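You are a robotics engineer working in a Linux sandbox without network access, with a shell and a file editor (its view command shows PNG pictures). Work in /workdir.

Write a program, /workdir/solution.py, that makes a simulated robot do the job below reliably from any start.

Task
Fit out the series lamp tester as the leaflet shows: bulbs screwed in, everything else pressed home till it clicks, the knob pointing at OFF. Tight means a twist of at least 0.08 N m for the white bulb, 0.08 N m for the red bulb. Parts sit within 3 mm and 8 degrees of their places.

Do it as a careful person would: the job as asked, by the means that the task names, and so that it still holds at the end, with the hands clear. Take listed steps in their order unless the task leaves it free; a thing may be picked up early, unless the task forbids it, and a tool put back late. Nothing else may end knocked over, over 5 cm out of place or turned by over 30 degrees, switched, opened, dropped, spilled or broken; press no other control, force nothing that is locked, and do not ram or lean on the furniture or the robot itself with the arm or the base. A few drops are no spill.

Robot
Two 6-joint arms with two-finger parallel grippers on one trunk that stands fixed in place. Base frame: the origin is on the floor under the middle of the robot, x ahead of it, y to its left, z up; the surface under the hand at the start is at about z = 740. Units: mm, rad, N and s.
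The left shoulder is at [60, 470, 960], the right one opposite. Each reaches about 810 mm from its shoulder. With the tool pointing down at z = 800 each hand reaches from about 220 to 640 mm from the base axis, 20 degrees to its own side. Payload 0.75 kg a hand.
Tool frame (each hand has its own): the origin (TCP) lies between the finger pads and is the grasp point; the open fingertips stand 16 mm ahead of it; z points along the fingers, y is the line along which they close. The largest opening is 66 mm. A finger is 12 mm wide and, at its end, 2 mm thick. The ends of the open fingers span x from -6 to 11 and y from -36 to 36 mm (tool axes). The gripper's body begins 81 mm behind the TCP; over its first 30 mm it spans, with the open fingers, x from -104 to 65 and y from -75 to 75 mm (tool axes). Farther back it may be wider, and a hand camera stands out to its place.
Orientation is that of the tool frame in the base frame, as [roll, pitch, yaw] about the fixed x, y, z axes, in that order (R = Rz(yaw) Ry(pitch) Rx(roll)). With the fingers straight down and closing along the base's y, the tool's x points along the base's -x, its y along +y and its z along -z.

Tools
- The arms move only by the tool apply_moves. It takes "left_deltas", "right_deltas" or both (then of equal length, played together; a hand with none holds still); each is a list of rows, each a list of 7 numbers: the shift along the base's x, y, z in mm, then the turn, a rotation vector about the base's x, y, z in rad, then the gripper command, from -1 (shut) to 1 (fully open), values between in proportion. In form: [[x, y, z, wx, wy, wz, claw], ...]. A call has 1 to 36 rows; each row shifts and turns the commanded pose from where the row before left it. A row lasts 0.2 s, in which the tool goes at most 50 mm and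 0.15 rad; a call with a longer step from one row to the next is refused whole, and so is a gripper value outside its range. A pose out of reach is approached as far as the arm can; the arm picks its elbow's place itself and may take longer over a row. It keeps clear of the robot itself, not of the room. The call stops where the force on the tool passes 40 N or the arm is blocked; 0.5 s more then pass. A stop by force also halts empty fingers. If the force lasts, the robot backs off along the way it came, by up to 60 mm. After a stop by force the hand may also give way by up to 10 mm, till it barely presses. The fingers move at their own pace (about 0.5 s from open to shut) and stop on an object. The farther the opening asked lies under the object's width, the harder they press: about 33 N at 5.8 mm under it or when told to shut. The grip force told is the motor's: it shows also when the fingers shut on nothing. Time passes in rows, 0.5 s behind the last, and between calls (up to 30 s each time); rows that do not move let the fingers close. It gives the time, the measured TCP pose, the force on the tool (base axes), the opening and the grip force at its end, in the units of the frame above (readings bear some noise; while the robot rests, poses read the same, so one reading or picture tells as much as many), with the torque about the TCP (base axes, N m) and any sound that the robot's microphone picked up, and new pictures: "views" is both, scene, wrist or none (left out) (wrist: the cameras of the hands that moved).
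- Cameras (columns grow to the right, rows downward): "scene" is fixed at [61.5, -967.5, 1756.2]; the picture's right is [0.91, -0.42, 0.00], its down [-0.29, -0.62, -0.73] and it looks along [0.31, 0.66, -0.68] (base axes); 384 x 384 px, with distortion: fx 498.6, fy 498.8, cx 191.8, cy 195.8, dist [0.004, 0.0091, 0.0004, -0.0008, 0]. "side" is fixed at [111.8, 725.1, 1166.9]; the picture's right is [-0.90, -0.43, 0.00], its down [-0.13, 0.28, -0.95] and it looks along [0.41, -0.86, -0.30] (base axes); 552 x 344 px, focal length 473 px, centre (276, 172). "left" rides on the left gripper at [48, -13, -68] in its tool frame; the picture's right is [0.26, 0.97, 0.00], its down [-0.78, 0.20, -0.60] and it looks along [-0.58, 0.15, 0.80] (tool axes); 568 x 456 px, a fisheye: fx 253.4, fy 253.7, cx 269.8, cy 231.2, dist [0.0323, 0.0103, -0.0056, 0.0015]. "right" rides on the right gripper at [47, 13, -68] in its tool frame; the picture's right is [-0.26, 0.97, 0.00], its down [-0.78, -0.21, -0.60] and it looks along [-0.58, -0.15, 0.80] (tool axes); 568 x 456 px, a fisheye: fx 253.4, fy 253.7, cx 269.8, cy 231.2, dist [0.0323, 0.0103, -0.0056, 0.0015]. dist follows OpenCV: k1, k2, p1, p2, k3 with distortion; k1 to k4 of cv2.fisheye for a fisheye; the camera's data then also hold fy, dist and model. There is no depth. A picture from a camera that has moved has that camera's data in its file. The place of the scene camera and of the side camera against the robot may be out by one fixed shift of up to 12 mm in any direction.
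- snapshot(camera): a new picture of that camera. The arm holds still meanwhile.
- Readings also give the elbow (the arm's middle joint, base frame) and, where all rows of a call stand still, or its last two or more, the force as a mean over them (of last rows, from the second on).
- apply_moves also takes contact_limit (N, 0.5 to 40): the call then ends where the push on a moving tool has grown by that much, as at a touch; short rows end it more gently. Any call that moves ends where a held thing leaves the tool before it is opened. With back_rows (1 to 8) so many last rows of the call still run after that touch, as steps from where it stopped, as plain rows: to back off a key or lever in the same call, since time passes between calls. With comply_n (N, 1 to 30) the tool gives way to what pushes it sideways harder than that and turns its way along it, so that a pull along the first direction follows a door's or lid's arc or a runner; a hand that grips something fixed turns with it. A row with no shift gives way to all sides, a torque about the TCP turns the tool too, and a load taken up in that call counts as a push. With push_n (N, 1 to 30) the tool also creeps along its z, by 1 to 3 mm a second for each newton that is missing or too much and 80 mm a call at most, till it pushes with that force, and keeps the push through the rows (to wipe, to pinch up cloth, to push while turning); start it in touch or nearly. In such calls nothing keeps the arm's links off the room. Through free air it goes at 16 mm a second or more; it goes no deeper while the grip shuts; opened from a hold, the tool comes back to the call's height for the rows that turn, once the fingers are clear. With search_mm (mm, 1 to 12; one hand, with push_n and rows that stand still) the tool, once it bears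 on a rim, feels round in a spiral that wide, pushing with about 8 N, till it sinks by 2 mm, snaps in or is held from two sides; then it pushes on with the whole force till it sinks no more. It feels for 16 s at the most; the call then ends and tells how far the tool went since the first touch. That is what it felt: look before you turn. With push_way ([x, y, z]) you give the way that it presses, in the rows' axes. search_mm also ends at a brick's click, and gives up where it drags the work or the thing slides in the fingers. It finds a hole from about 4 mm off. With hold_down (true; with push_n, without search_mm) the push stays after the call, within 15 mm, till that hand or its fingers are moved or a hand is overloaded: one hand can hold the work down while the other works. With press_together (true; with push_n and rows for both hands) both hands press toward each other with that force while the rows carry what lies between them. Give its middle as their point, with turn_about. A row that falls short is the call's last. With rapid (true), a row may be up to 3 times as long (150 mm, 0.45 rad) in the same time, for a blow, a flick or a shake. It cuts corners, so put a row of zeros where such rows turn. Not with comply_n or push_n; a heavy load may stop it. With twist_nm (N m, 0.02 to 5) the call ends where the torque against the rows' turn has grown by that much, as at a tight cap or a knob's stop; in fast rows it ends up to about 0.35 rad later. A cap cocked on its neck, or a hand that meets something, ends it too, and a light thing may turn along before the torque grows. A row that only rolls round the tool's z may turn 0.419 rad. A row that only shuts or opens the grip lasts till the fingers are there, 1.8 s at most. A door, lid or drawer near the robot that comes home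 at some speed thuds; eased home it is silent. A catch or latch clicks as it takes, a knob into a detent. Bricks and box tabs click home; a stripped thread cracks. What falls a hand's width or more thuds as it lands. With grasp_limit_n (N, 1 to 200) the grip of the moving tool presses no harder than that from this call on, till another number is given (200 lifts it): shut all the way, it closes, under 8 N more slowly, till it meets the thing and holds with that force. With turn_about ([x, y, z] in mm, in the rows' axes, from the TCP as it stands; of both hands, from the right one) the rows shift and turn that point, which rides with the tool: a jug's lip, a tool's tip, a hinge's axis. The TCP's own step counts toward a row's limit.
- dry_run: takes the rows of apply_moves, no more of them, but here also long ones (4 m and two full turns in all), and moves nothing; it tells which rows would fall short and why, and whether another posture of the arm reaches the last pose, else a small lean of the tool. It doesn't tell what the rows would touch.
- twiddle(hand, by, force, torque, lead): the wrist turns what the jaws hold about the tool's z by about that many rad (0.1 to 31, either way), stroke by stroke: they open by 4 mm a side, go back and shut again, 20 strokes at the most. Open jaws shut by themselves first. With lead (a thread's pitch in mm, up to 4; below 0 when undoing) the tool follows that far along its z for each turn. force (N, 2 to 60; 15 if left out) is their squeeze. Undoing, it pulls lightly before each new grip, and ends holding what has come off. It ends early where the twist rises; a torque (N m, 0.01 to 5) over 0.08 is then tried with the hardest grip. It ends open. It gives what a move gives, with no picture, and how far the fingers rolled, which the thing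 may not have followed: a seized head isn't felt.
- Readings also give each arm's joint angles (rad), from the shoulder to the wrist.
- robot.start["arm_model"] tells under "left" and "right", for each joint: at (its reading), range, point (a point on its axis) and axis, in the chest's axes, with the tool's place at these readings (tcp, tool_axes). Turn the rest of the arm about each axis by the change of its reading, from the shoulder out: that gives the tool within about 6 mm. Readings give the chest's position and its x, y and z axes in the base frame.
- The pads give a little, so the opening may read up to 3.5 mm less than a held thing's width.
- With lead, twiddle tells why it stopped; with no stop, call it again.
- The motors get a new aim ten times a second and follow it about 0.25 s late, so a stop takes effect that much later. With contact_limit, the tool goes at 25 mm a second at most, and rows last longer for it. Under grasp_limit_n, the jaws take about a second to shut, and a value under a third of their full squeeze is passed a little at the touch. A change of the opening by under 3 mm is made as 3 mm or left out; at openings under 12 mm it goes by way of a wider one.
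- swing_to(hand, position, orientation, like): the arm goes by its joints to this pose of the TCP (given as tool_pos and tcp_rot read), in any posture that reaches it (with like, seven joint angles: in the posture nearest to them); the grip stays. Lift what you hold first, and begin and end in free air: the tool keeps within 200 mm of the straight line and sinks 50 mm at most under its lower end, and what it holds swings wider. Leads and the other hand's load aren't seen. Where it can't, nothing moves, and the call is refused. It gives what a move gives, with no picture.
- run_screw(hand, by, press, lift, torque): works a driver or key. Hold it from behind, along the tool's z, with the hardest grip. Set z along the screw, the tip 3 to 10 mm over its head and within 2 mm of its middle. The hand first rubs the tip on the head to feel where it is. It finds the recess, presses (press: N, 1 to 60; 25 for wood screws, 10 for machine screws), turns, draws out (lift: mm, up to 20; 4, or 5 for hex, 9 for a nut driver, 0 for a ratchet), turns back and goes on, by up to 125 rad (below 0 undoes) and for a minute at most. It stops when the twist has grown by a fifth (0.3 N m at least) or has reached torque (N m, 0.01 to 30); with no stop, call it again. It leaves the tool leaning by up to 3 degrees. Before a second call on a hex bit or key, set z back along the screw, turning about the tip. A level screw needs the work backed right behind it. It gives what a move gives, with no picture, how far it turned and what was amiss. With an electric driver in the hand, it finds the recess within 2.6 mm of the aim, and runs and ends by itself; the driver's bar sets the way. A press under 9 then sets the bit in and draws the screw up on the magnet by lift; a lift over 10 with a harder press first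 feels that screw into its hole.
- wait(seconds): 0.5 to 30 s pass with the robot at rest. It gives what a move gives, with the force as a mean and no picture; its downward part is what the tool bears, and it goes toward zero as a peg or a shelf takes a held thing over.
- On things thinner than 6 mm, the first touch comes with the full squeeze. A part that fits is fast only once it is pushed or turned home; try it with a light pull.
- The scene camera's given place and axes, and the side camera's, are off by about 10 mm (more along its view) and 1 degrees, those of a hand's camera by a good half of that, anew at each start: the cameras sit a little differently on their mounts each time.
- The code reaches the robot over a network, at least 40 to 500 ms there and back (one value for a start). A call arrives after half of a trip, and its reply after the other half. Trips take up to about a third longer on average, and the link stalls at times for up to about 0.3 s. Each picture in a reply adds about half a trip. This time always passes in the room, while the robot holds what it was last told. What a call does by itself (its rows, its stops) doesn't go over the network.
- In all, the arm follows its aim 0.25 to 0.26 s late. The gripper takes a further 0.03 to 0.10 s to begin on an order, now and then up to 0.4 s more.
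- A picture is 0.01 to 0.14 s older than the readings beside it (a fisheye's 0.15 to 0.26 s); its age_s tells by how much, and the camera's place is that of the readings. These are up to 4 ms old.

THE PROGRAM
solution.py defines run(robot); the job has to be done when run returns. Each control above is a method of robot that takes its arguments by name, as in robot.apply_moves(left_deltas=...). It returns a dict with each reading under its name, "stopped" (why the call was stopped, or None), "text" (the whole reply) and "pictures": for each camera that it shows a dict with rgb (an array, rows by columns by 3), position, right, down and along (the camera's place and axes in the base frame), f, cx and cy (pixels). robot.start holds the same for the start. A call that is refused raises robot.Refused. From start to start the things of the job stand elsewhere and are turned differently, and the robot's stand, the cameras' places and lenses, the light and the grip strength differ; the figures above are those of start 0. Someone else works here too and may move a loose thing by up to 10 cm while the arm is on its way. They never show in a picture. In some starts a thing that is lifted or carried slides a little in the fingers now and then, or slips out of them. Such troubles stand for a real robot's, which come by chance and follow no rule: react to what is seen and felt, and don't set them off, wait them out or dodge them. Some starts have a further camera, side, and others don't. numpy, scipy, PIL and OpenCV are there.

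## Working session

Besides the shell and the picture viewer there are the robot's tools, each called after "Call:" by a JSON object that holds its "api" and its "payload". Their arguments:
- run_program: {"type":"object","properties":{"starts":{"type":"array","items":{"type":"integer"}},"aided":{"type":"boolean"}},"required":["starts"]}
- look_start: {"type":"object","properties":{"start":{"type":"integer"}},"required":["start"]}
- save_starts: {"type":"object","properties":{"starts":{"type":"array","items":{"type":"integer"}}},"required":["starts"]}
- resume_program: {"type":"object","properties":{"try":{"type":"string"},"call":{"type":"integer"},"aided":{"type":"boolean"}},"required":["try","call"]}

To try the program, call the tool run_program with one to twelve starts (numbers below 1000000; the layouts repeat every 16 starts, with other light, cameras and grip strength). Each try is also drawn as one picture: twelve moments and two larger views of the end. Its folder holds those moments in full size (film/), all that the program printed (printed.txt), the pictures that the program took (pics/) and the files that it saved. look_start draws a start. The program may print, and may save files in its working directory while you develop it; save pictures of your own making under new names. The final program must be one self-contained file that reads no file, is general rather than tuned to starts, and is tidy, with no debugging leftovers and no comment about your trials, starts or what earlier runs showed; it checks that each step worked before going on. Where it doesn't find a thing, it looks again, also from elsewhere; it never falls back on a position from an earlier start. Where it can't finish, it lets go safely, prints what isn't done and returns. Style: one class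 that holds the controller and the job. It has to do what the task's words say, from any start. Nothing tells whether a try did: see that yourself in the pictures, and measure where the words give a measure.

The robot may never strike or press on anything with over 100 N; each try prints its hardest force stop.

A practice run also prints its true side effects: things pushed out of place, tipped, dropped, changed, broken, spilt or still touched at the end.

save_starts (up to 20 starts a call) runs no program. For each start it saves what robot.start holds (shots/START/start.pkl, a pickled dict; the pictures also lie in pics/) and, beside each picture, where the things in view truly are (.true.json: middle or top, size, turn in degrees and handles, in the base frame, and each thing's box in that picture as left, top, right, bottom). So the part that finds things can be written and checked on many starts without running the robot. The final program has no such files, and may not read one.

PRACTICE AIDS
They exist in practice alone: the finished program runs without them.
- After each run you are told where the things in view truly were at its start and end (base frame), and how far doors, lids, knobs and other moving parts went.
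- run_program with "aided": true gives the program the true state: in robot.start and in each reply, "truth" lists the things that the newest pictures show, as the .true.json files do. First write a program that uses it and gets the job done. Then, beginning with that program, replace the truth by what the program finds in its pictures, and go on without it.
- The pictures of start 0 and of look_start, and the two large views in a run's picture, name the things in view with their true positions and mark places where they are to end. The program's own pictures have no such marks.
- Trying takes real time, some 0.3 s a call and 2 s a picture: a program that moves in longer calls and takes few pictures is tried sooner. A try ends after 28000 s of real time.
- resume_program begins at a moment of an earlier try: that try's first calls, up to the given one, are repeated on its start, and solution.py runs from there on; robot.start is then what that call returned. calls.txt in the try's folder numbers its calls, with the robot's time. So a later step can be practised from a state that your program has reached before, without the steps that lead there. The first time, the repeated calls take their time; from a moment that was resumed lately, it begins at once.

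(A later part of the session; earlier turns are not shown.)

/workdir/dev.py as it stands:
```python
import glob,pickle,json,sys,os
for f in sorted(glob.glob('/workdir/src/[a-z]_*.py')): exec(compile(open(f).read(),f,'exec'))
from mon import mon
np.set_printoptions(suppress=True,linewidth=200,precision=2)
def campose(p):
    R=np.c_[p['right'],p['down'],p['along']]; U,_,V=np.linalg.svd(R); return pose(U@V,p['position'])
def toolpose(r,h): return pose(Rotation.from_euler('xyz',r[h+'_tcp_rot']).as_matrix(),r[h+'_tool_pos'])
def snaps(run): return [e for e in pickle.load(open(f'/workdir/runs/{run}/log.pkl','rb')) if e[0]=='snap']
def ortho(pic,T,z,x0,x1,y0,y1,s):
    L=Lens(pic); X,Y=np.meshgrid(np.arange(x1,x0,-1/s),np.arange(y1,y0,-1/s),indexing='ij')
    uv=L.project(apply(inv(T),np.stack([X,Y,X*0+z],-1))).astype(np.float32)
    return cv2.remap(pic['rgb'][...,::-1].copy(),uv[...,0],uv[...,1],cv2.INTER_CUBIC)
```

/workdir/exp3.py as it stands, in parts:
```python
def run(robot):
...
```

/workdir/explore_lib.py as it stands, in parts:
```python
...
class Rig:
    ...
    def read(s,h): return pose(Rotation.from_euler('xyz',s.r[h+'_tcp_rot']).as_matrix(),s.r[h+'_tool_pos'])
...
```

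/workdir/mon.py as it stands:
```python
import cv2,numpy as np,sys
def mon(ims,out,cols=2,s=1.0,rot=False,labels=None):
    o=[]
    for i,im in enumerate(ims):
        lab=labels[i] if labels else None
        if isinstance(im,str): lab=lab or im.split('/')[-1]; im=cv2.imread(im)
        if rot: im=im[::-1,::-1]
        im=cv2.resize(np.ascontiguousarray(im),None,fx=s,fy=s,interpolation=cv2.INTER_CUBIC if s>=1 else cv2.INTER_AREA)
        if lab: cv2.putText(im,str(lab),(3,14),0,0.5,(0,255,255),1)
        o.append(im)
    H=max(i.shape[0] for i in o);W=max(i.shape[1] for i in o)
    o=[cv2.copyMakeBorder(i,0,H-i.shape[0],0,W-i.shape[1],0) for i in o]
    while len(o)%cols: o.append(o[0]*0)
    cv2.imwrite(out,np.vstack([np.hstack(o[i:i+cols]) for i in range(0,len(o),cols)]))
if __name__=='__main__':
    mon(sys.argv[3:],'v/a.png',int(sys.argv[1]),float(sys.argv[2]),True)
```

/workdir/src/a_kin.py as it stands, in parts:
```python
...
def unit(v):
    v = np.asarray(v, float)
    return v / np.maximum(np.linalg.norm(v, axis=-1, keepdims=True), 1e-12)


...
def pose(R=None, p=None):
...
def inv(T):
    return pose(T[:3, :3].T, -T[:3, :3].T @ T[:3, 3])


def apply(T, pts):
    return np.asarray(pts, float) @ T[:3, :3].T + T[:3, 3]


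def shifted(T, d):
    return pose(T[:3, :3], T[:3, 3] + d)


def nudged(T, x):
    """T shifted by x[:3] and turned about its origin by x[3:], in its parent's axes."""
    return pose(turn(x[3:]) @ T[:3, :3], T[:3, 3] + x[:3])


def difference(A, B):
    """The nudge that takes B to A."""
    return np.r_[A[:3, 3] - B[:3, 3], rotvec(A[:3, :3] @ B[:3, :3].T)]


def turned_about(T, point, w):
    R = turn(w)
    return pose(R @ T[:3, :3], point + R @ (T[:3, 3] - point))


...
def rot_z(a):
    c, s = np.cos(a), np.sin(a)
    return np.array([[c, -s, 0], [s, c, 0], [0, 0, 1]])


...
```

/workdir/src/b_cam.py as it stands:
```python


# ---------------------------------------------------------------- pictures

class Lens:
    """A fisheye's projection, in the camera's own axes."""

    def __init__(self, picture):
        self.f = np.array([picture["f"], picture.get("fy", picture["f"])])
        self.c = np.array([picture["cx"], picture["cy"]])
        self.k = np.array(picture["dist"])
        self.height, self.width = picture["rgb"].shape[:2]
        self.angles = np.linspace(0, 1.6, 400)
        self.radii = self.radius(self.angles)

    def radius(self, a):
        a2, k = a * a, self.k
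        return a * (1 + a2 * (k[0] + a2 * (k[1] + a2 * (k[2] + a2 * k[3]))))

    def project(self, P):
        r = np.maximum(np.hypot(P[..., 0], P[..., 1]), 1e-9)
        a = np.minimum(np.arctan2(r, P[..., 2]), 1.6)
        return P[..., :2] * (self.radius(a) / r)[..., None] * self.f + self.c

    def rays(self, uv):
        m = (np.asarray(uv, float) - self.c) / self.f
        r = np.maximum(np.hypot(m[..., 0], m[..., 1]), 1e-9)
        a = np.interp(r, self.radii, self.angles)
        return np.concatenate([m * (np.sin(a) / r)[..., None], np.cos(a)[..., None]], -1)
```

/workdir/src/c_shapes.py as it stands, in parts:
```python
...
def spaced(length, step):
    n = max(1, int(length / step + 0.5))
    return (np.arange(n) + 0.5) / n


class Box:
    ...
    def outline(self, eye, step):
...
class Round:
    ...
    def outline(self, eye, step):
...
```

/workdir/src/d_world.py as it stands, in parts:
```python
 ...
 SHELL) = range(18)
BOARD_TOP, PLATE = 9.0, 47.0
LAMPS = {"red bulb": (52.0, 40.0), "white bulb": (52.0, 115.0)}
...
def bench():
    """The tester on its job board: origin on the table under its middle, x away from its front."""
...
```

View /workdir/v/a.png

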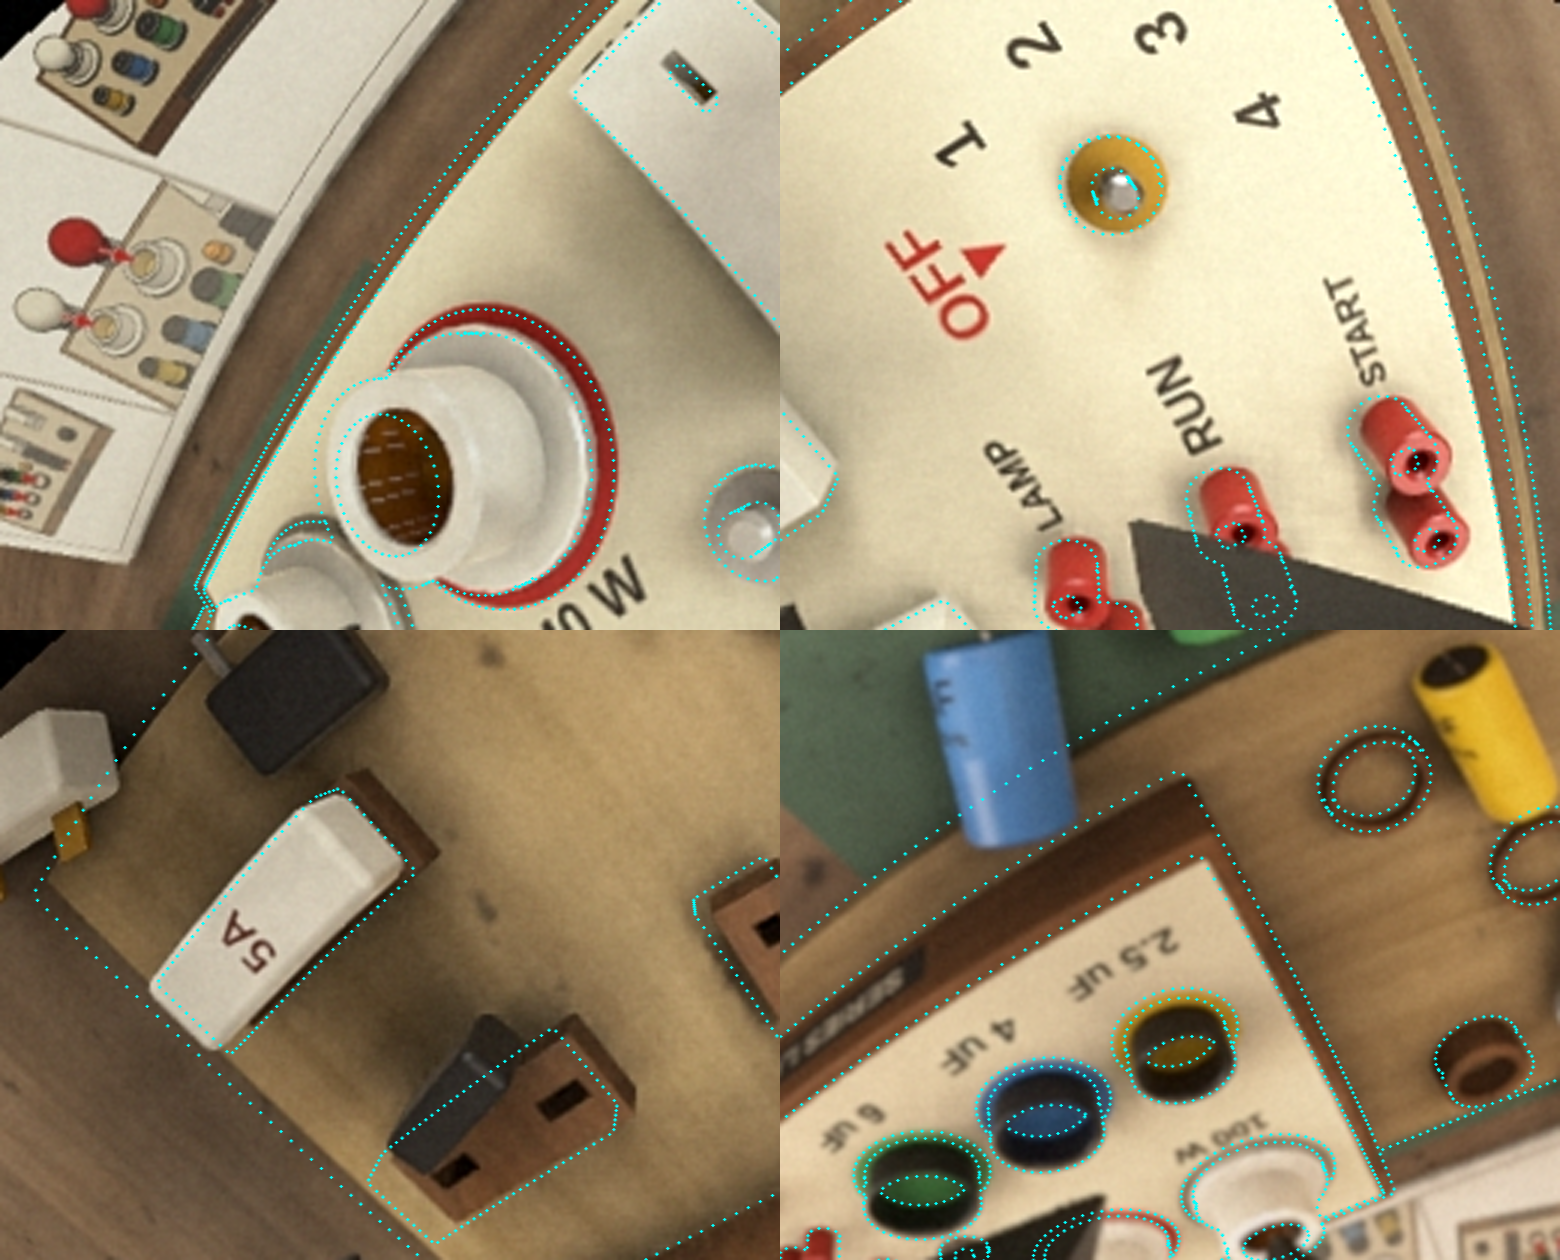

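```bash
cd /workdir; cat > fitfinger.py <<'E'
from dev import *
from scipy.optimize import least_squares
Z=np.array([15.,6,-4,-16,-28,-37,-42,-47,-52,-57,-72])
xl=np.interp(-Z,[-15,48,57,72],[-1.6,-26,-25,-21]); xh=np.interp(-Z,[-15,37,42,47,52,57,72],[8.7,20,25,29,29,26,21]); th=np.interp(-Z,[-15,3,20,37,48],[1.5,8,13,17,18])
p0=np.r_[xl,xh,th,.112,0]
def corners(p,g,s):
    n=len(Z); yi=g/2+p[-1]+p[-2]*(15-Z); yo=yi+p[2*n:3*n]
    return np.stack([np.c_[p[:n],s*yi,Z],np.c_[p[n:2*n],s*yi,Z],np.c_[p[n:2*n],s*yo,Z],np.c_[p[:n],s*yo,Z]],1)
t=np.array([.1,.3,.5,.7,.9])[:,None,None,None]
def pts(p,g):
    o=[];w=[]
    for s in(-1,1):
        C=corners(p,g,s)
        for a,b in((C[:-1],C[1:]),(C,np.roll(C,1,1))): o.append((a+(b-a)*t).reshape(-1,3)); w.append((b-a+0*t).reshape(-1,3))
    return np.concatenate(o),unit(np.concatenate(w))
def mask(p,g,M,L):
    m=np.zeros((456*2,568*2),np.uint8)
    for s in(-1,1):
        C=corners(p,g,s); C=np.concatenate([np.linspace(a,b,4) for a,b in zip(C,C[1:])])
        Q=np.concatenate([np.linspace(C[:,k],C[:,(k+1)%4],7,axis=1) for k in range(4)],1); U=L.project(apply(inv(M),Q))*2+.5
        for k in range(Q.shape[1]-1):
            for a,b in zip(U,U[1:]): cv2.fillConvexPoly(m,(np.array([a[k],a[k+1],b[k+1],b[k]])*16).astype(np.int32),1,8,4)
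        for u in U: cv2.fillPoly(m,[(u*16).astype(np.int32)],1,8,4)
    return m
D=[];M0=[]
for run in('004_start0','004_start3','004_start6'):
    S=snaps(run)
    for k in(0,6):
        h=S[k][1]; M0.append(np.mean([inv(toolpose(s[3],h))@campose(s[2]) for s in S[k:k+6]],0))
        for s in S[k:k+5]:
            g=cv2.resize(s[2]['rgb'].astype(np.float32).mean(2),None,fx=3,fy=3,interpolation=cv2.INTER_CUBIC); g=cv2.GaussianBlur(g,(0,0),1)
            bg=np.percentile(g[500:900,600:1000],75); m=g<(bg+25)/2
            lab,n=ndimage.label(~m); sz=np.bincount(lab.ravel()); sz[0]=0; m=lab!=sz.argmax()
            sd=(ndimage.distance_transform_edt(~m)-ndimage.distance_transform_edt(m)); sd=(sd-.5*np.sign(sd))/3
            D.append((len(M0)-1,s[3][h+'_finger_gap'],sd.astype(np.float32),s[2]))
L=Lens(D[0][3]); x=np.r_[p0,np.zeros(6*len(M0))]; n=len(p0)
sc=np.array([1,1,1,.01,.01,.01])
for it,fs in enumerate((6,4,2,1,.5,.4)):
    sel=[]
    for k,g,sd,_ in D:
        M=nudged(M0[k],x[n+6*k:n+6*k+6]*sc); m=cv2.erode(mask(x[:n],g,M,L),np.ones((5,5))); P,W=pts(x[:n],g); u=L.project(apply(inv(M),P))
        ok=(np.hypot(*(u-L.c).T)<255)&(u[:,1]<445)&(P[:,2]>-58); ok[ok]=m[(u[ok,1]*2+1).astype(int),(u[ok,0]*2+1).astype(int)]==0
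        if it<2: ok&=P[:,2]>-36
        sel.append(ok)
    def res(x):
        r=[(x[:n]-p0)/np.r_[np.full(n-2,3.),.02,1]*.3]
        for j in range(3): r.append(np.diff(np.diff((x[:n]-p0)[j*11:j*11+11]))*.3)
        r.append(x[n:]/np.tile([4,4,4,1,1,1],len(M0))*.5)
        for (k,g,sd,_),ok in zip(D,sel):
            u=L.project(apply(inv(nudged(M0[k],x[n+6*k:n+6*k+6]*sc)),pts(x[:n],g)[0][ok])); r.append(ndimage.map_coordinates(sd,(u.T[::-1]+.5)*3-.5,order=1,mode='nearest'))
        return np.concatenate(r)
    o=least_squares(res,x,loss='cauchy',f_scale=fs,diff_step=None,max_nfev=12); x=o.x; print(np.median(abs(o.fun[100:])),len(o.fun))
print(np.c_[Z,x[:33].reshape(3,-1).T],x[33]*100,x[34]); print(x[n:].reshape(-1,6)*[1,1,1,.573,.573,.573])
ims=[]
for j in(0,7,13,29):
    k,g,sd,pic=D[j]; M=nudged(M0[k],x[n+6*k:n+6*k+6]*sc); im=cv2.resize(pic['rgb'][...,::-1],None,fx=2,fy=2); c,_=cv2.findContours(mask(x[:n],g,M,L),0,1); cv2.drawContours(im,c,-1,(0,0,255),1); ims.append(im[300:])
mon(ims,'v/a.png',2,.7)
E
time python3 fitfinger.py
```

```text
0.8404373228549957 3950
0.3476516306400299 4339
0.27062833309173584 6608
0.2231718897819519 6543
0.20357896387577057 6557
0.1992669701576233 6467
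[[ 15.    -0.84   8.75   1.58]
 [  6.    -4.23  11.7    2.43]
 [ -4.    -7.5   12.62   8.44]
 [-16.   -11.69  15.38  12.08]
 [-28.   -15.79  18.03  16.05]
 [-37.   -18.88  19.1   20.43]
 [-42.   -20.64  23.81  20.23]
 [-47.   -22.29  28.45  19.07]
 [-52.   -24.2   28.84  19.7 ]
 [-57.   -24.49  26.68  19.56]
 [-72.   -21.3   22.38  19.28]] 9.89674646725031 0.14356300050293602
[[  9.67   0.49  -7.02  -0.72  -0.69   0.47]
 [  2.39   3.    -1.08   0.07  -0.82  -0.19]
 [  0.38  -2.4   -1.81  -0.37  -0.6   -0.68]
 [ -1.17  -0.65   3.93  -0.45  -1.14  -0.04]
 [ 10.98   1.91 -11.36  -0.64  -1.32  -0.03]
 [  2.09   1.57   2.52  -0.77  -0.72   0.3 ]]
real	0m45.137s
user	0m53.566s
sys	0m0.826s
```

View /workdir/v/a.png

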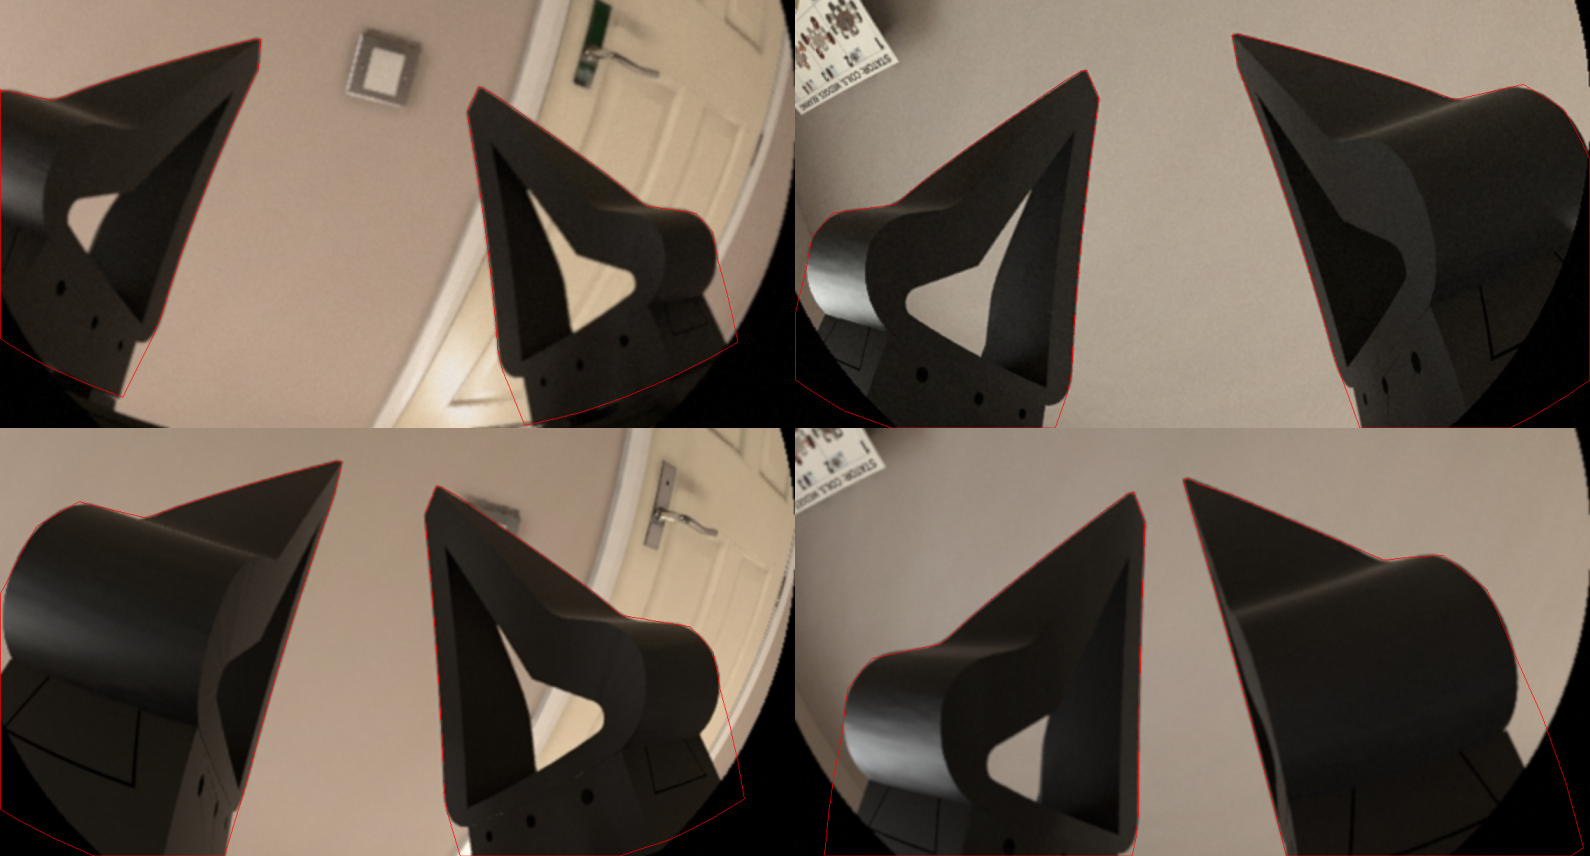

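```bash
cd /workdir; python3 - <<'E'
import numpy as np
a=np.array([[15.,-0.84,8.75,1.58],[6.,-4.23,11.7,2.43],[-4.,-7.5,12.62,8.44],[-16.,-11.69,15.38,12.08],[-28.,-15.79,18.03,16.05],[-37.,-18.88,19.1,20.43],[-42.,-20.64,23.81,20.23],[-47.,-22.29,28.45,19.07],[-52.,-24.2,28.84,19.7],[-57.,-24.49,26.68,19.56],[-72.,-21.3,22.38,19.28]])
a[:,1:3]+=(-1.6+0.010*a[:,:1]); a[:,0]+=.8
print(a.round(1).tolist())
E
cat > src/e_hand.py <<'E'


# ---------------------------------------------------------------- the hand

# Cross-sections of a finger in tool axes: z, least x, greatest x, thickness.
FINGER = np.array([[15.8, -2.3, 7.3, 1.6], [6.8, -5.8, 10.2, 2.4], [-3.2, -9.1, 11.0, 8.4], [-15.2, -13.4, 13.6, 12.1],
                   [-27.2, -17.7, 16.2, 16.0], [-36.2, -20.8, 17.1, 20.4], [-41.2, -22.7, 21.8, 20.2],
                   [-46.2, -24.4, 26.4, 19.1], [-51.2, -26.3, 26.7, 19.7], [-56.2, -26.7, 24.5, 19.6],
                   [-71.2, -23.6, 20.1, 19.3], [-82.0, -23.6, 20.1, 19.3]])
TIP = np.array([2.5, 0.0, 15.8])
FINGER_LEAN = 0.099


def finger_corners(gap, side):
    z, x0, x1, thick = FINGER.T
    inner = gap / 2 + 0.14 + FINGER_LEAN * (TIP[2] - z)
    return np.stack([np.c_[x, side * y, z] for x, y in ((x0, inner), (x1, inner), (x1, inner + thick), (x0, inner + thick))], 1)


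def finger_mask(lens, mount, gap):
    """The pixels that the fingers cover."""
    mask = np.zeros((lens.height, lens.width), np.uint8)
    for side in (-1, 1):
        C = finger_corners(gap, side)
        C = np.concatenate([np.linspace(a, b, 3, endpoint=False) for a, b in zip(C, C[1:])] + [C[-1:]])
        rings = np.concatenate([np.linspace(C[:, k], C[:, (k + 1) % 4], 4, endpoint=False, axis=1) for k in range(4)], 1)
        U = np.round(lens.project(apply(inv(mount), rings)) * 16).astype(np.int32)
        V = np.roll(U, 1, 1)
        for quad in np.stack([U[:-1], V[:-1], V[1:], U[1:]], 2).reshape(-1, 4, 2):
            cv2.fillConvexPoly(mask, quad, 1, 8, 4)
    return mask


def finger_edges(gap):
    """Points along the edges of the fingers' front parts, with their tangents."""
    points, ways = [], []
    t = spaced(6, 1)[:, None, None]
    for side in (-1, 1):
        C = finger_corners(gap, side)
        runs = [(C[:9, 0], C[1:10, 0]), (C[:7, 1], C[1:8, 1]), (C[:7, 2], C[1:8, 2]), (C[0], np.roll(C[0], 1, 0))]
        for a, b in runs:
            points.append((a + (b - a) * t).reshape(-1, 3))
            ways.append((b - a + 0 * t).reshape(-1, 3))
    return np.concatenate(points), unit(np.concatenate(ways))
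E
cat > src/f_vision.py <<'E'


# ---------------------------------------------------------------- seeing

def tones(rgb):
    """Hue as two log ratios, and log brightness."""
    v = np.log(np.maximum(rgb, 0) + 12.0)
    return np.stack([v[..., 0] - v[..., 1], v[..., 2] - v[..., 1], v.mean(-1)], -1)


def likeness(tone, paint, slack=1.0):
    """How well tones suit a paint, from 0 to 1."""
    p = PAINTS[paint]
    strength = np.clip((tone[..., 2] - 2.6) / (p[..., 2] - 2.6), 0.45, 1.0)
    hue = p[..., :2] * strength[..., None]
    d = tone[..., :2] - hue
    way = unit(p[..., :2] + 1e-6)
    along, across = (d * way).sum(-1), d[..., 0] * way[..., 1] - d[..., 1] * way[..., 0]
    light = np.maximum(p[..., 3] - tone[..., 2], 0) + np.maximum(tone[..., 2] - p[..., 4], 0)
    cost = (along / p[..., 5]) ** 2 + (across / p[..., 6]) ** 2 + (light / 0.15) ** 2
    return np.exp(-0.5 * cost / slack ** 2)


class View:
    """One picture of a hand's camera, with the camera's pose."""

    def __init__(self, rgb, lens, camera, fingers, gain):
        self.raw, self.lens, self.camera, self.fingers = rgb, lens, camera, fingers
        self.hidden = (cv2.dilate(fingers, np.ones((7, 7), np.uint8)) > 0) | lens.rim
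        self.balance(gain)

    def balance(self, gain):
        self.image = cv2.GaussianBlur(self.raw.astype(np.float32) * np.float32(gain), (0, 0), 0.6)

    @property
    def eye(self):
        return self.camera[:3, 3]

    def project(self, P):
        return self.lens.project((P - self.eye) @ self.camera[:3, :3])

    def rays(self, uv):
        return self.lens.rays(uv) @ self.camera[:3, :3].T

    def sees(self, uv):
        u, v = np.round(uv[..., 0]).astype(int), np.round(uv[..., 1]).astype(int)
        ok = (u >= 0) & (u < self.lens.width) & (v >= 0) & (v < self.lens.height)
        ok[ok] = ~self.hidden[v[ok], u[ok]]
        return ok

    def colours(self, uv):
        flat = uv.reshape(-1, 2).astype(np.float32)
        n = len(flat)
        grid = np.resize(flat, (n // 1024 + 1, 1024, 2))
        return cv2.remap(self.image, grid, None, cv2.INTER_LINEAR).reshape(-1, 3)[:n].reshape(*uv.shape[:-1], 3)

    def cast(self, things, uv):
        """Depth, thing, piece and paint behind each pixel; `things` lists (solid, pose)."""
        rays = self.rays(uv)
        depth, (thing, piece, paint) = np.full(len(uv), np.inf), np.full((3, len(uv)), -1)
        for k, (solid, T) in enumerate(things):
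            d, i, p = solid.cast((self.eye - T[:3, 3]) @ T[:3, :3], rays @ T[:3, :3])
            first = d < depth
            depth[first], thing[first], piece[first], paint[first] = d[first], k, i[first], p[first]
        return depth, thing, piece, paint

    def normals(self, P, ways):
        uv = self.project(P)
        return uv, unit(self.project(P + 0.01 * ways) - uv)[:, ::-1] * [1, -1]

    def edges(self, things, reach, spacing=3.0, slack=1.0):
        """Find the outline of the first of `things` near where it should be; the others may hide it."""
        solid, T = things[0]
        P, ways, owner = solid.outline((self.eye - T[:3, 3]) @ T[:3, :3], spacing / self.lens.f[0])
        P = apply(T, P)
        uv, normal = self.normals(P, ways @ T[:3, :3].T)
        ok = self.sees(uv)
        P, uv, normal, owner = P[ok], uv[ok], normal[ok], owner[ok]
        _, thing, piece, paint = self.cast(things, np.r_[uv - 0.7 * normal, uv + 0.7 * normal])
        own, paint = ((thing == 0) & (piece == np.tile(owner, 2))).reshape(2, -1), paint.reshape(2, -1)
        ok = own.any(0) & ((paint[0] != paint[1]) | (thing.reshape(2, -1) != 0).any(0))
        flip = ~own[0]
        normal[flip], paint[:, flip] = -normal[flip], paint[::-1, flip]
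        return Edges(self, P[ok], uv[ok], normal[ok], paint[0, ok], paint[1, ok], reach, slack)


class Edges:
    """Model points and, across each, the places in the picture that look like its edge."""

    def __init__(self, view, P, uv, normal, inner, outer, reach, slack):
        self.P, self.uv, self.normal, self.inner, self.outer, self.view = P, uv, normal, inner, outer, view
        t = np.arange(-reach - 3, reach + 4)
        line = uv[:, None] + t[:, None] * normal[:, None]
        along = normal[:, None, ::-1] * [0.6, -0.6]
        c = (view.colours(line + along) + view.colours(line - along)) / 2
        slope = np.linalg.norm(c[:, 2:] - c[:, :-2], axis=-1)[:, 1:-1]
        before, here, after = slope[:, :-2], slope[:, 1:-1], slope[:, 2:]
        a, b = c[:, 1:-5], c[:, 5:-1]
        step = np.linalg.norm(b - a, axis=-1) / (np.linalg.norm(a + b, axis=-1) / 2 + 30)
        seen = view.sees(line)
        i, j = np.nonzero((here >= before) & (here > after) & (step > 0.06) & seen[:, 1:-5] & seen[:, 5:-1])
        a, b = tones(a[i, j]), tones(b[i, j])
        suits = likeness(a, inner[i], slack)
        beyond = np.where(outer[i] >= 0, likeness(b, outer[i], slack), 0.8)
        beyond *= np.clip(1.3 - likeness(b, inner[i], slack) / (suits + 0.02), 0.1, 1)
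        score = np.zeros(here.shape)
        score[i, j] = np.clip(step[i, j] / 0.25, 0, 1) * np.sqrt(suits * beyond)
        shift = (before - after) / np.minimum(2 * (before - 2 * here + after), -1e-6)
        best = np.argsort(-score, 1)[:, :3]
        self.score = np.take_along_axis(score, best, 1)
        self.offset = np.take_along_axis(t[3:-3] + np.clip(shift, -0.5, 0.5), best, 1)

    def jacobian(self, pivot):
        g = np.stack([((self.view.project(self.P + 0.01 * e) - self.uv) * self.normal).sum(1) for e in np.eye(3)], 1) * 100
        return np.c_[g, np.cross(self.P - pivot, g)]


def agreement(offset, score, moved, scale):
    """For each model point: its best edge's weight and offset, were the point moved so."""
    w = score / (1 + ((offset - moved[..., None]) / scale) ** 2) ** 2
    best = w.argmax(-1)[..., None]
    return np.take_along_axis(w, best, -1)[..., 0], np.take_along_axis(np.broadcast_to(offset, w.shape), best, -1)[..., 0]


def align(edge_sets, pivot, prior, pull, scales, start=None):
    """The nudge about `pivot` that lays model edges on seen ones, held toward `pull` by the weights `prior`.

    Also gives the information from the edges alone and the share of them that was found."""
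    J = np.concatenate([e.jacobian(pivot) for e in edge_sets])
    offset, score = (np.concatenate([getattr(e, name) for e in edge_sets]) for name in ("offset", "score"))
    x = np.zeros(6) if start is None else start
    for scale in scales:
        w, target = agreement(offset, score, J @ x, scale)
        w = w / (4 * scale ** 2)
        H = J.T @ (J * w[:, None])
        x = np.linalg.solve(H + prior, J.T @ (w * target) + prior @ pull)
    return x, H, agreement(offset, score, J @ x, 1.5)[0].sum() / (len(J) + 5)


def weights(shift, angle):
    """Information of a pose known to so many mm and rad."""
    return np.diag(np.r_[np.ones(3) / np.square(shift), np.ones(3) / np.square(angle)])


def moved(T, pivot, x):
    return shifted(turned_about(T, pivot, x[3:]), x[:3])


def locate_camera(view, things, shift, angle):
    """Correct the view's camera by the first of `things`, from a pose good to about `shift` and `angle`."""
    guess, prior = view.camera, weights(shift, angle)
    reach = int(np.clip(3 * view.lens.f[0] * np.hypot(angle, shift / 200), 4, 36))
    slack = 1.0 if reach < 10 else 1.6
    while True:
        edges = view.edges(things, reach, 3.0 if reach < 10 else 7.0, slack)
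        if len(edges.P) < 30:
            view.camera = guess
            return np.zeros((6, 6)), 0.0
        start = None
        if reach > 12:
            turns = np.stack(np.meshgrid(*[np.linspace(-1, 1, 15) * reach / view.lens.f[0]] * 3), -1).reshape(-1, 3)
            few = slice(None, None, len(edges.P) // 250 + 1)
            votes = agreement(edges.offset[few], edges.score[few], turns @ edges.jacobian(view.eye)[few, 3:].T, reach / 6)[0]
            start = np.r_[0, 0, 0, turns[votes.sum(1).argmax()]]
        scales = np.geomspace(reach / 3.5, max(reach / 12, 0.6), 10)
        x, H, found = align([edges], view.eye, prior, difference(view.camera, guess), scales, start)
        view.camera = nudged(view.camera, -x)
        if reach <= 3:
            return H, found
        reach = max(3, reach // 3)


def locate_mount(lens, mount, shots):
    """The camera's pose on the hand, from (picture, opening) pairs that show the fingers against something light."""
    given = mount
    for reach in (48, 32, 16, 8, 4, 3):
        sets = []
        for rgb, gap in shots:
            view = View(rgb, lens, mount, np.zeros(rgb.shape[:2], np.uint8), 1.0)
            mask = finger_mask(lens, mount, gap)
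            P, ways = finger_edges(gap)
            uv, normal = view.normals(P, ways)
            ok = view.sees(uv + 4 * normal) & view.sees(uv - 4 * normal)
            P, uv, normal = P[ok], uv[ok], normal[ok]
            a, b = (mask[tuple(np.round(uv + s * normal).astype(int).T[::-1])] for s in (-1.6, 1.6))
            normal[b > a] *= -1
            ok = a != b
            sets.append(Edges(view, P[ok], uv[ok], normal[ok], np.full(ok.sum(), BLACK), np.full(ok.sum(), -1), reach, 2.0))
        x, _, found = align(sets, mount[:3, 3], weights(6, 0.015), difference(mount, given), np.geomspace(reach, reach / 6, 10))
        mount = nudged(mount, -x)
    return mount, found
E
python3 - <<'E'
s=open('/workdir/src/b_cam.py').read()
s=s.replace("""        self.radii = self.radius(self.angles)
""","""        self.radii = self.radius(self.angles)
        v, u = np.mgrid[:self.height, :self.width]
        self.pixels = np.stack([u, v], -1).astype(float)
        self.rim = np.hypot(u - self.c[0], v - self.c[1]) > 1.08 * self.f[0]
        self.rim[[0, -1]] = self.rim[:, [0, -1]] = True
""")
open('/workdir/src/b_cam.py','w').write(s)
E
cat > t10.py <<'E'
from dev import *
S=snaps('003_start0'); Ts,X=pickle.load(open('v/sfm_al.pkl','rb'))
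G=pose(rot_z(-0.006),[0,0,47])@pose(None,[-3,2,0]); Ts=[G@T for T in Ts]
B=bench(); L=Lens(S[0][2]); names='CREAM CASE BOARD WOOD RED BLACK CHINA YELLOW BLUE GREEN GREY BRASS STEEL SLOT ORANGE TABLE MAT SHELL'.split()
g=S[9][2]['rgb'].astype(float).mean(2); r=np.hypot(*(L.pixels-L.c).transpose(2,0,1)); print([(k,int(np.percentile(g[abs(r-k)<1],80))) for k in range(270,310,3)])
for h in('right','left'):
    acc={}; cr=[]
    for s,T in zip(S,Ts):
        if s[1]!=h: continue
        M=inv(toolpose(s[3],h))@campose(s[2]); v=View(s[2]['rgb'],L,T,cv2.dilate(finger_mask(L,M,s[3][h+'_finger_gap']),np.ones((61,61))),1)
        uv=L.pixels[::2,::2]; p=v.cast([(B,np.eye(4))],uv.reshape(-1,2))[3].reshape(uv.shape[:2]).astype(np.float32); ok=(cv2.erode(p,np.ones((3,3)))==cv2.dilate(p,np.ones((3,3))))&~v.hidden[::2,::2]
        for k in np.unique(p[ok]).astype(int): acc.setdefault(k,[]).append(v.image[::2,::2][ok&(p==k)])
        cr.append(int(np.median(acc[0][-1][:,1])))
    print(h,cr)
    for k in sorted(acc)[1:]:
        c=np.concatenate(acc[k]); t=tones(c); print('%-7s'%names[k],np.median(c,0).round(),np.median(t,0),np.percentile(t,[10,90],0).T.ravel())
E
python3 t10.py
```

```text
[[15.8, -2.3, 7.3, 1.6], [6.8, -5.8, 10.2, 2.4], [-3.2, -9.1, 11.0, 8.4], [-15.2, -13.4, 13.6, 12.1], [-27.2, -17.7, 16.2, 16.0], [-36.2, -20.8, 17.1, 20.4], [-41.2, -22.7, 21.8, 20.2], [-46.2, -24.4, 26.4, 19.1], [-51.2, -26.3, 26.7, 19.7], [-56.2, -26.7, 24.5, 19.6], [-71.2, -23.6, 20.1, 19.3]]
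[(270, 122), (273, 123), (276, 122), (279, 122), (282, 122), (285, 121), (288, 120), (291, 119), (294, 120), (297, 121), (300, 1), (303, 1), (306, 1), (309, 1)]
right [210, 215, 225, 210, 210, 217, 217, 203, 181, 216, 196, 201, 168, 185, 220, 229, 200, 194, 212, 209, 207, 227, 220, 202, 200, 208, 220, 195, 210, 232]
CREAM   [215. 202. 167.] [ 0.06 -0.17  5.33] [ 0.03  0.08 -0.19 -0.15  5.08  5.44]
CASE    [92. 63. 40.] [ 0.32 -0.35  4.3 ] [ 0.24  0.36 -0.41 -0.27  4.05  4.63]
BOARD   [133. 109.  74.] [ 0.18 -0.34  4.74] [ 0.15  0.21 -0.38 -0.29  4.28  4.96]
WOOD    [103.  72.  47.] [ 0.32 -0.34  4.42] [ 0.06  0.38 -0.42 -0.11  3.71  5.21]
RED     [155.  52.  40.] [ 0.96 -0.21  4.41] [ 0.59  1.06 -0.25 -0.15  4.18  4.7 ]
BLACK   [41. 39. 32.] [ 0.03 -0.14  3.9 ] [-0.11  0.12 -0.32  0.05  3.55  4.19]
CHINA   [216. 208. 186.] [ 0.03 -0.1   5.37] [ 0.01  0.05 -0.13 -0.08  5.22  5.48]
YELLOW  [132. 103.  28.] [ 0.23 -1.04  4.47] [ 0.22  0.25 -1.14 -0.97  4.13  4.59]
BLUE    [ 54.  84. 119.] [-0.38  0.3   4.54] [-0.4  -0.32  0.27  0.31  4.34  4.64]
GREEN   [ 60. 102.  56.] [-0.46 -0.51  4.41] [-0.49 -0.34 -0.53 -0.4   4.24  4.56]
GREY    [122. 112.  96.] [ 0.08 -0.12  4.8 ] [ 0.05  0.1  -0.15 -0.09  4.61  5.32]
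BRASS   [140. 104.  39.] [ 0.28 -0.88  4.57] [ 0.24  0.32 -0.92 -0.7   4.21  4.91]
STEEL   [164. 156. 139.] [ 0.05 -0.1   5.1 ] [ 0.04  0.17 -0.31 -0.09  4.59  5.34]
SLOT    [86. 52. 30.] [ 0.21 -0.16  4.13] [ 0.03  1.53 -0.39 -0.09  3.53  5.32]
SHELL   [90. 53. 17.] [ 0.43 -0.75  4.03] [ 0.04  0.54 -1.32 -0.1   3.68  5.28]
left [187, 190, 206, 222, 222, 193, 192, 233, 202, 181, 200, 191, 216, 210, 212, 190, 189, 185, 185, 207, 205, 198, 178, 205, 219, 181, 181, 232, 213, 204]
CREAM   [219. 196. 158.] [ 0.11 -0.2   5.31] [ 0.07  0.13 -0.22 -0.17  5.11  5.43]
CASE    [77. 49. 30.] [ 0.38 -0.38  4.11] [ 0.22  0.45 -0.47 -0.22  3.87  4.56]
BOARD   [150. 116.  75.] [ 0.24 -0.38  4.8 ] [ 0.19  0.26 -0.41 -0.3   4.47  5.  ]
WOOD    [84. 56. 35.] [ 0.38 -0.39  4.2 ] [ 0.21  0.43 -0.47 -0.22  3.75  4.68]
RED     [151.  50.  36.] [ 0.98 -0.25  4.37] [ 0.74  1.09 -0.29 -0.17  4.18  4.61]
BLACK   [42. 35. 28.] [ 0.11 -0.18  3.84] [-0.04  0.25 -0.5   0.07  3.53  4.17]
CHINA   [221. 202. 176.] [ 0.09 -0.13  5.35] [ 0.05  0.13 -0.18 -0.08  5.16  5.46]
YELLOW  [127.  92.  22.] [ 0.29 -1.08  4.38] [ 0.26  0.3  -1.18 -0.8   4.12  4.59]
BLUE    [43. 64. 88.] [-0.32  0.27  4.31] [-0.36 -0.27  0.25  0.29  4.18  4.52]
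GREEN   [59. 96. 51.] [-0.42 -0.53  4.36] [-0.44 -0.39 -0.56 -0.51  4.21  4.5 ]
GREY    [119. 101.  84.] [ 0.14 -0.19  4.72] [ 0.12  0.16 -0.22 -0.15  4.52  4.94]
BRASS   [119.  79.  28.] [ 0.36 -0.83  4.36] [ 0.35  0.38 -0.89 -0.8   4.25  4.46]
STEEL   [193. 173. 150.] [ 0.11 -0.13  5.21] [ 0.09  0.15 -0.25 -0.11  4.86  5.41]
SLOT    [130.  36.  28.] [ 1.09 -0.16  4.17] [ 1.09  1.09 -0.16 -0.16  4.17  4.17]
SHELL   [106.  58.  16.] [ 0.52 -0.83  4.09] [ 0.13  0.61 -1.46 -0.14  3.77  5.04]
```

```bash
cd /workdir; sed -i 's/> 1.08 \* self.f\[0\]/> 1.15 * self.f[0]/' src/b_cam.py; python3 - <<'E'
s=open('/workdir/src/d_world.py').read()
s=s.replace("""BOARD_TOP, PLATE =""","""# Per paint: hue (two log ratios) at a log brightness, the range of brightness, the spread along and across the hue.
PAINTS = np.array([[0.06, -0.17, 5.33, 4.60, 5.60, 0.07, 0.05], [0.32, -0.35, 4.30, 3.50, 4.80, 0.12, 0.06],
                   [0.18, -0.34, 4.74, 4.00, 5.15, 0.09, 0.05], [0.33, -0.34, 4.35, 3.40, 4.80, 0.12, 0.06],
                   [1.00, -0.21, 4.41, 3.80, 4.90, 0.30, 0.10], [0.02, -0.07, 3.90, 2.50, 4.40, 0.08, 0.05],
                   [0.03, -0.10, 5.37, 4.60, 5.60, 0.06, 0.04], [0.23, -1.10, 4.50, 3.90, 5.20, 0.35, 0.08],
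                   [-0.38, 0.30, 4.54, 4.00, 5.30, 0.14, 0.08], [-0.48, -0.54, 4.41, 3.90, 5.10, 0.15, 0.09],
                   [0.08, -0.12, 4.80, 4.30, 5.20, 0.07, 0.05], [0.29, -0.85, 4.50, 3.90, 5.00, 0.18, 0.07],
                   [0.05, -0.09, 4.90, 4.10, 5.60, 0.07, 0.05], [0.15, -0.12, 3.50, 2.50, 4.10, 0.40, 0.20],
                   [0.58, -1.20, 4.50, 4.00, 5.10, 0.30, 0.12], [0.21, -0.25, 4.60, 3.70, 5.10, 0.08, 0.05],
                   [-0.16, -0.20, 4.55, 3.80, 5.00, 0.08, 0.06], [0.45, -0.90, 4.00, 3.30, 4.60, 0.35, 0.15]])
BOARD_TOP, PLATE =""")
open('/workdir/src/d_world.py','w').write(s)
E
cat > t11.py <<'E'
from dev import *
for run in('004_start0','004_start3','004_start6'):
    S=snaps(run); L=Lens(S[0][2])
    for k in(0,6):
        h=S[k][1]; M0=inv(toolpose(S[k][3],h))@campose(S[k][2]); t=time.time()
        for I in((0,2,4),(1,3)):
            M,f=locate_mount(L,M0,[(S[k+i][2]['rgb'],S[k+i][3][h+'_finger_gap']) for i in I]); print(run,h,difference(M,M0)*[1,1,1,57,57,57],M[:3,3],round(f,2),round(time.time()-t,2))
        pickle.dump(M,open(f'v/mount_{run[4:]}_{h}.pkl','wb'))
S=snaps('003_start0'); Ts,X=pickle.load(open('v/sfm_al.pkl','rb'))
G=pose(rot_z(-0.006),[0,0,47])@pose(None,[-3,2,0]); Ts=[G@T for T in Ts]; B=bench(); out=[];t=time.time()
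for i,(s,T) in enumerate(zip(S,Ts)):
    h=s[1]; M=pickle.load(open(f'v/mount_start0_{h}.pkl','rb'))
    v=View(s[2]['rgb'],L,pose(None,[-560,65,-740])@campose(s[2]),finger_mask(L,M,s[3][h+'_finger_gap']),[1,1,1] if h=='right' else [.95,1,1.04])
    H,f=locate_camera(v,[(B,np.eye(4))],8,.04); d=difference(v.camera,T); out.append('%d:%.1f/%.2f/%.2f'%(i,np.linalg.norm(d[:3]),57*np.linalg.norm(d[3:]),f))
print(' '.join(out),(time.time()-t)/60)
E
python3 t11.py
```

```text
004_start0 left [ 7.25  0.46 -6.59 -0.67 -0.1   0.45] [ 54.73 -12.2  -74.09] 0.52 0.1
004_start0 left [ 7.12  0.45 -6.51 -0.68 -0.06  0.43] [ 54.6  -12.22 -74.02] 0.55 0.18
004_start0 right [ 0.23  3.27 -0.52  0.15 -0.36 -0.16] [ 47.32  15.   -67.82] 0.67 0.11
004_start0 right [ 0.12  3.44 -0.46  0.2  -0.33 -0.06] [ 47.21  15.16 -67.76] 0.69 0.19
004_start3 left [-1.68 -2.36 -1.86 -0.33 -0.08 -0.69] [ 46.07 -14.63 -69.99] 0.55 0.1
004_start3 left [-1.64 -2.4  -1.87 -0.37 -0.11 -0.69] [ 46.11 -14.68 -70.  ] 0.58 0.17
004_start3 right [-3.21 -0.73  4.57 -0.48 -0.72 -0.1 ] [ 44.34  12.87 -63.59] 0.58 0.1
004_start3 right [-3.22 -0.55  4.54 -0.42 -0.72 -0.01] [ 44.33  13.05 -63.62] 0.59 0.17
004_start6 left [  8.63   1.62 -11.48  -0.7   -0.72  -0.01] [ 56.31 -11.19 -78.81] 0.68 0.1
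004_start6 left [  8.49   1.41 -11.33  -0.77  -0.7   -0.11] [ 56.18 -11.41 -78.66] 0.68 0.17
004_start6 right [ 0.13  1.63  2.8  -0.71 -0.24  0.33] [ 47.64  13.75 -65.26] 0.67 0.1
004_start6 right [-0.    1.74  2.94 -0.65 -0.19  0.4 ] [ 47.5   13.86 -65.13] 0.68 0.17
0:5.3/1.53/0.29 1:4.2/0.73/0.33 2:5.4/0.90/0.34 3:7.3/1.21/0.35 4:5.0/1.15/0.35 5:5.4/1.17/0.34 6:4.0/0.97/0.36 7:2.4/0.69/0.41 8:1.9/0.67/0.37 9:4.5/0.78/0.38 10:1.9/0.82/0.33 11:8.2/1.50/0.44 12:1.7/1.07/0.41 13:4.0/1.12/0.36 14:4.9/0.95/0.31 15:2.7/1.02/0.34 16:1.4/0.65/0.42 17:1.6/0.67/0.41 18:1.2/0.62/0.41 19:3.8/1.06/0.38 20:1.2/0.72/0.38 21:5.0/1.01/0.36 22:4.1/0.95/0.32 23:5.5/0.92/0.31 24:1.9/0.74/0.38 25:1.9/0.69/0.40 26:4.6/1.01/0.38 27:6.4/1.39/0.34 28:5.4/1.13/0.34 29:4.6/0.65/0.46 30:4.6/0.92/0.36 31:1.5/0.62/0.39 32:3.7/0.63/0.34 33:3.8/0.76/0.37 34:4.8/0.76/0.32 35:4.7/0.65/0.32 36:4.5/0.60/0.31 37:4.9/0.68/0.36 38:2.3/0.81/0.32 39:2.5/1.05/0.33 40:5.0/0.81/0.37 41:4.9/0.80/0.37 42:3.7/1.52/0.25 43:2.6/0.78/0.28 44:4.7/0.68/0.29 45:5.5/1.11/0.33 46:2.7/0.82/0.35 47:2.7/0.80/0.36 48:2.6/0.79/0.34 49:4.6/0.50/0.36 50:4.3/0.75/0.44 51:3.6/0.48/0.30 52:1.7/0.77/0.38 53:0.6/0.65/0.37 54:0.9/0.68/0.27 55:2.8/0.70/0.32 56:1.8/0.57/0.31 57:4.7/1.02/0.33 58:2.9/0.79/0.35 59:1.1/0.72/0.35 0.107082732518514
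```

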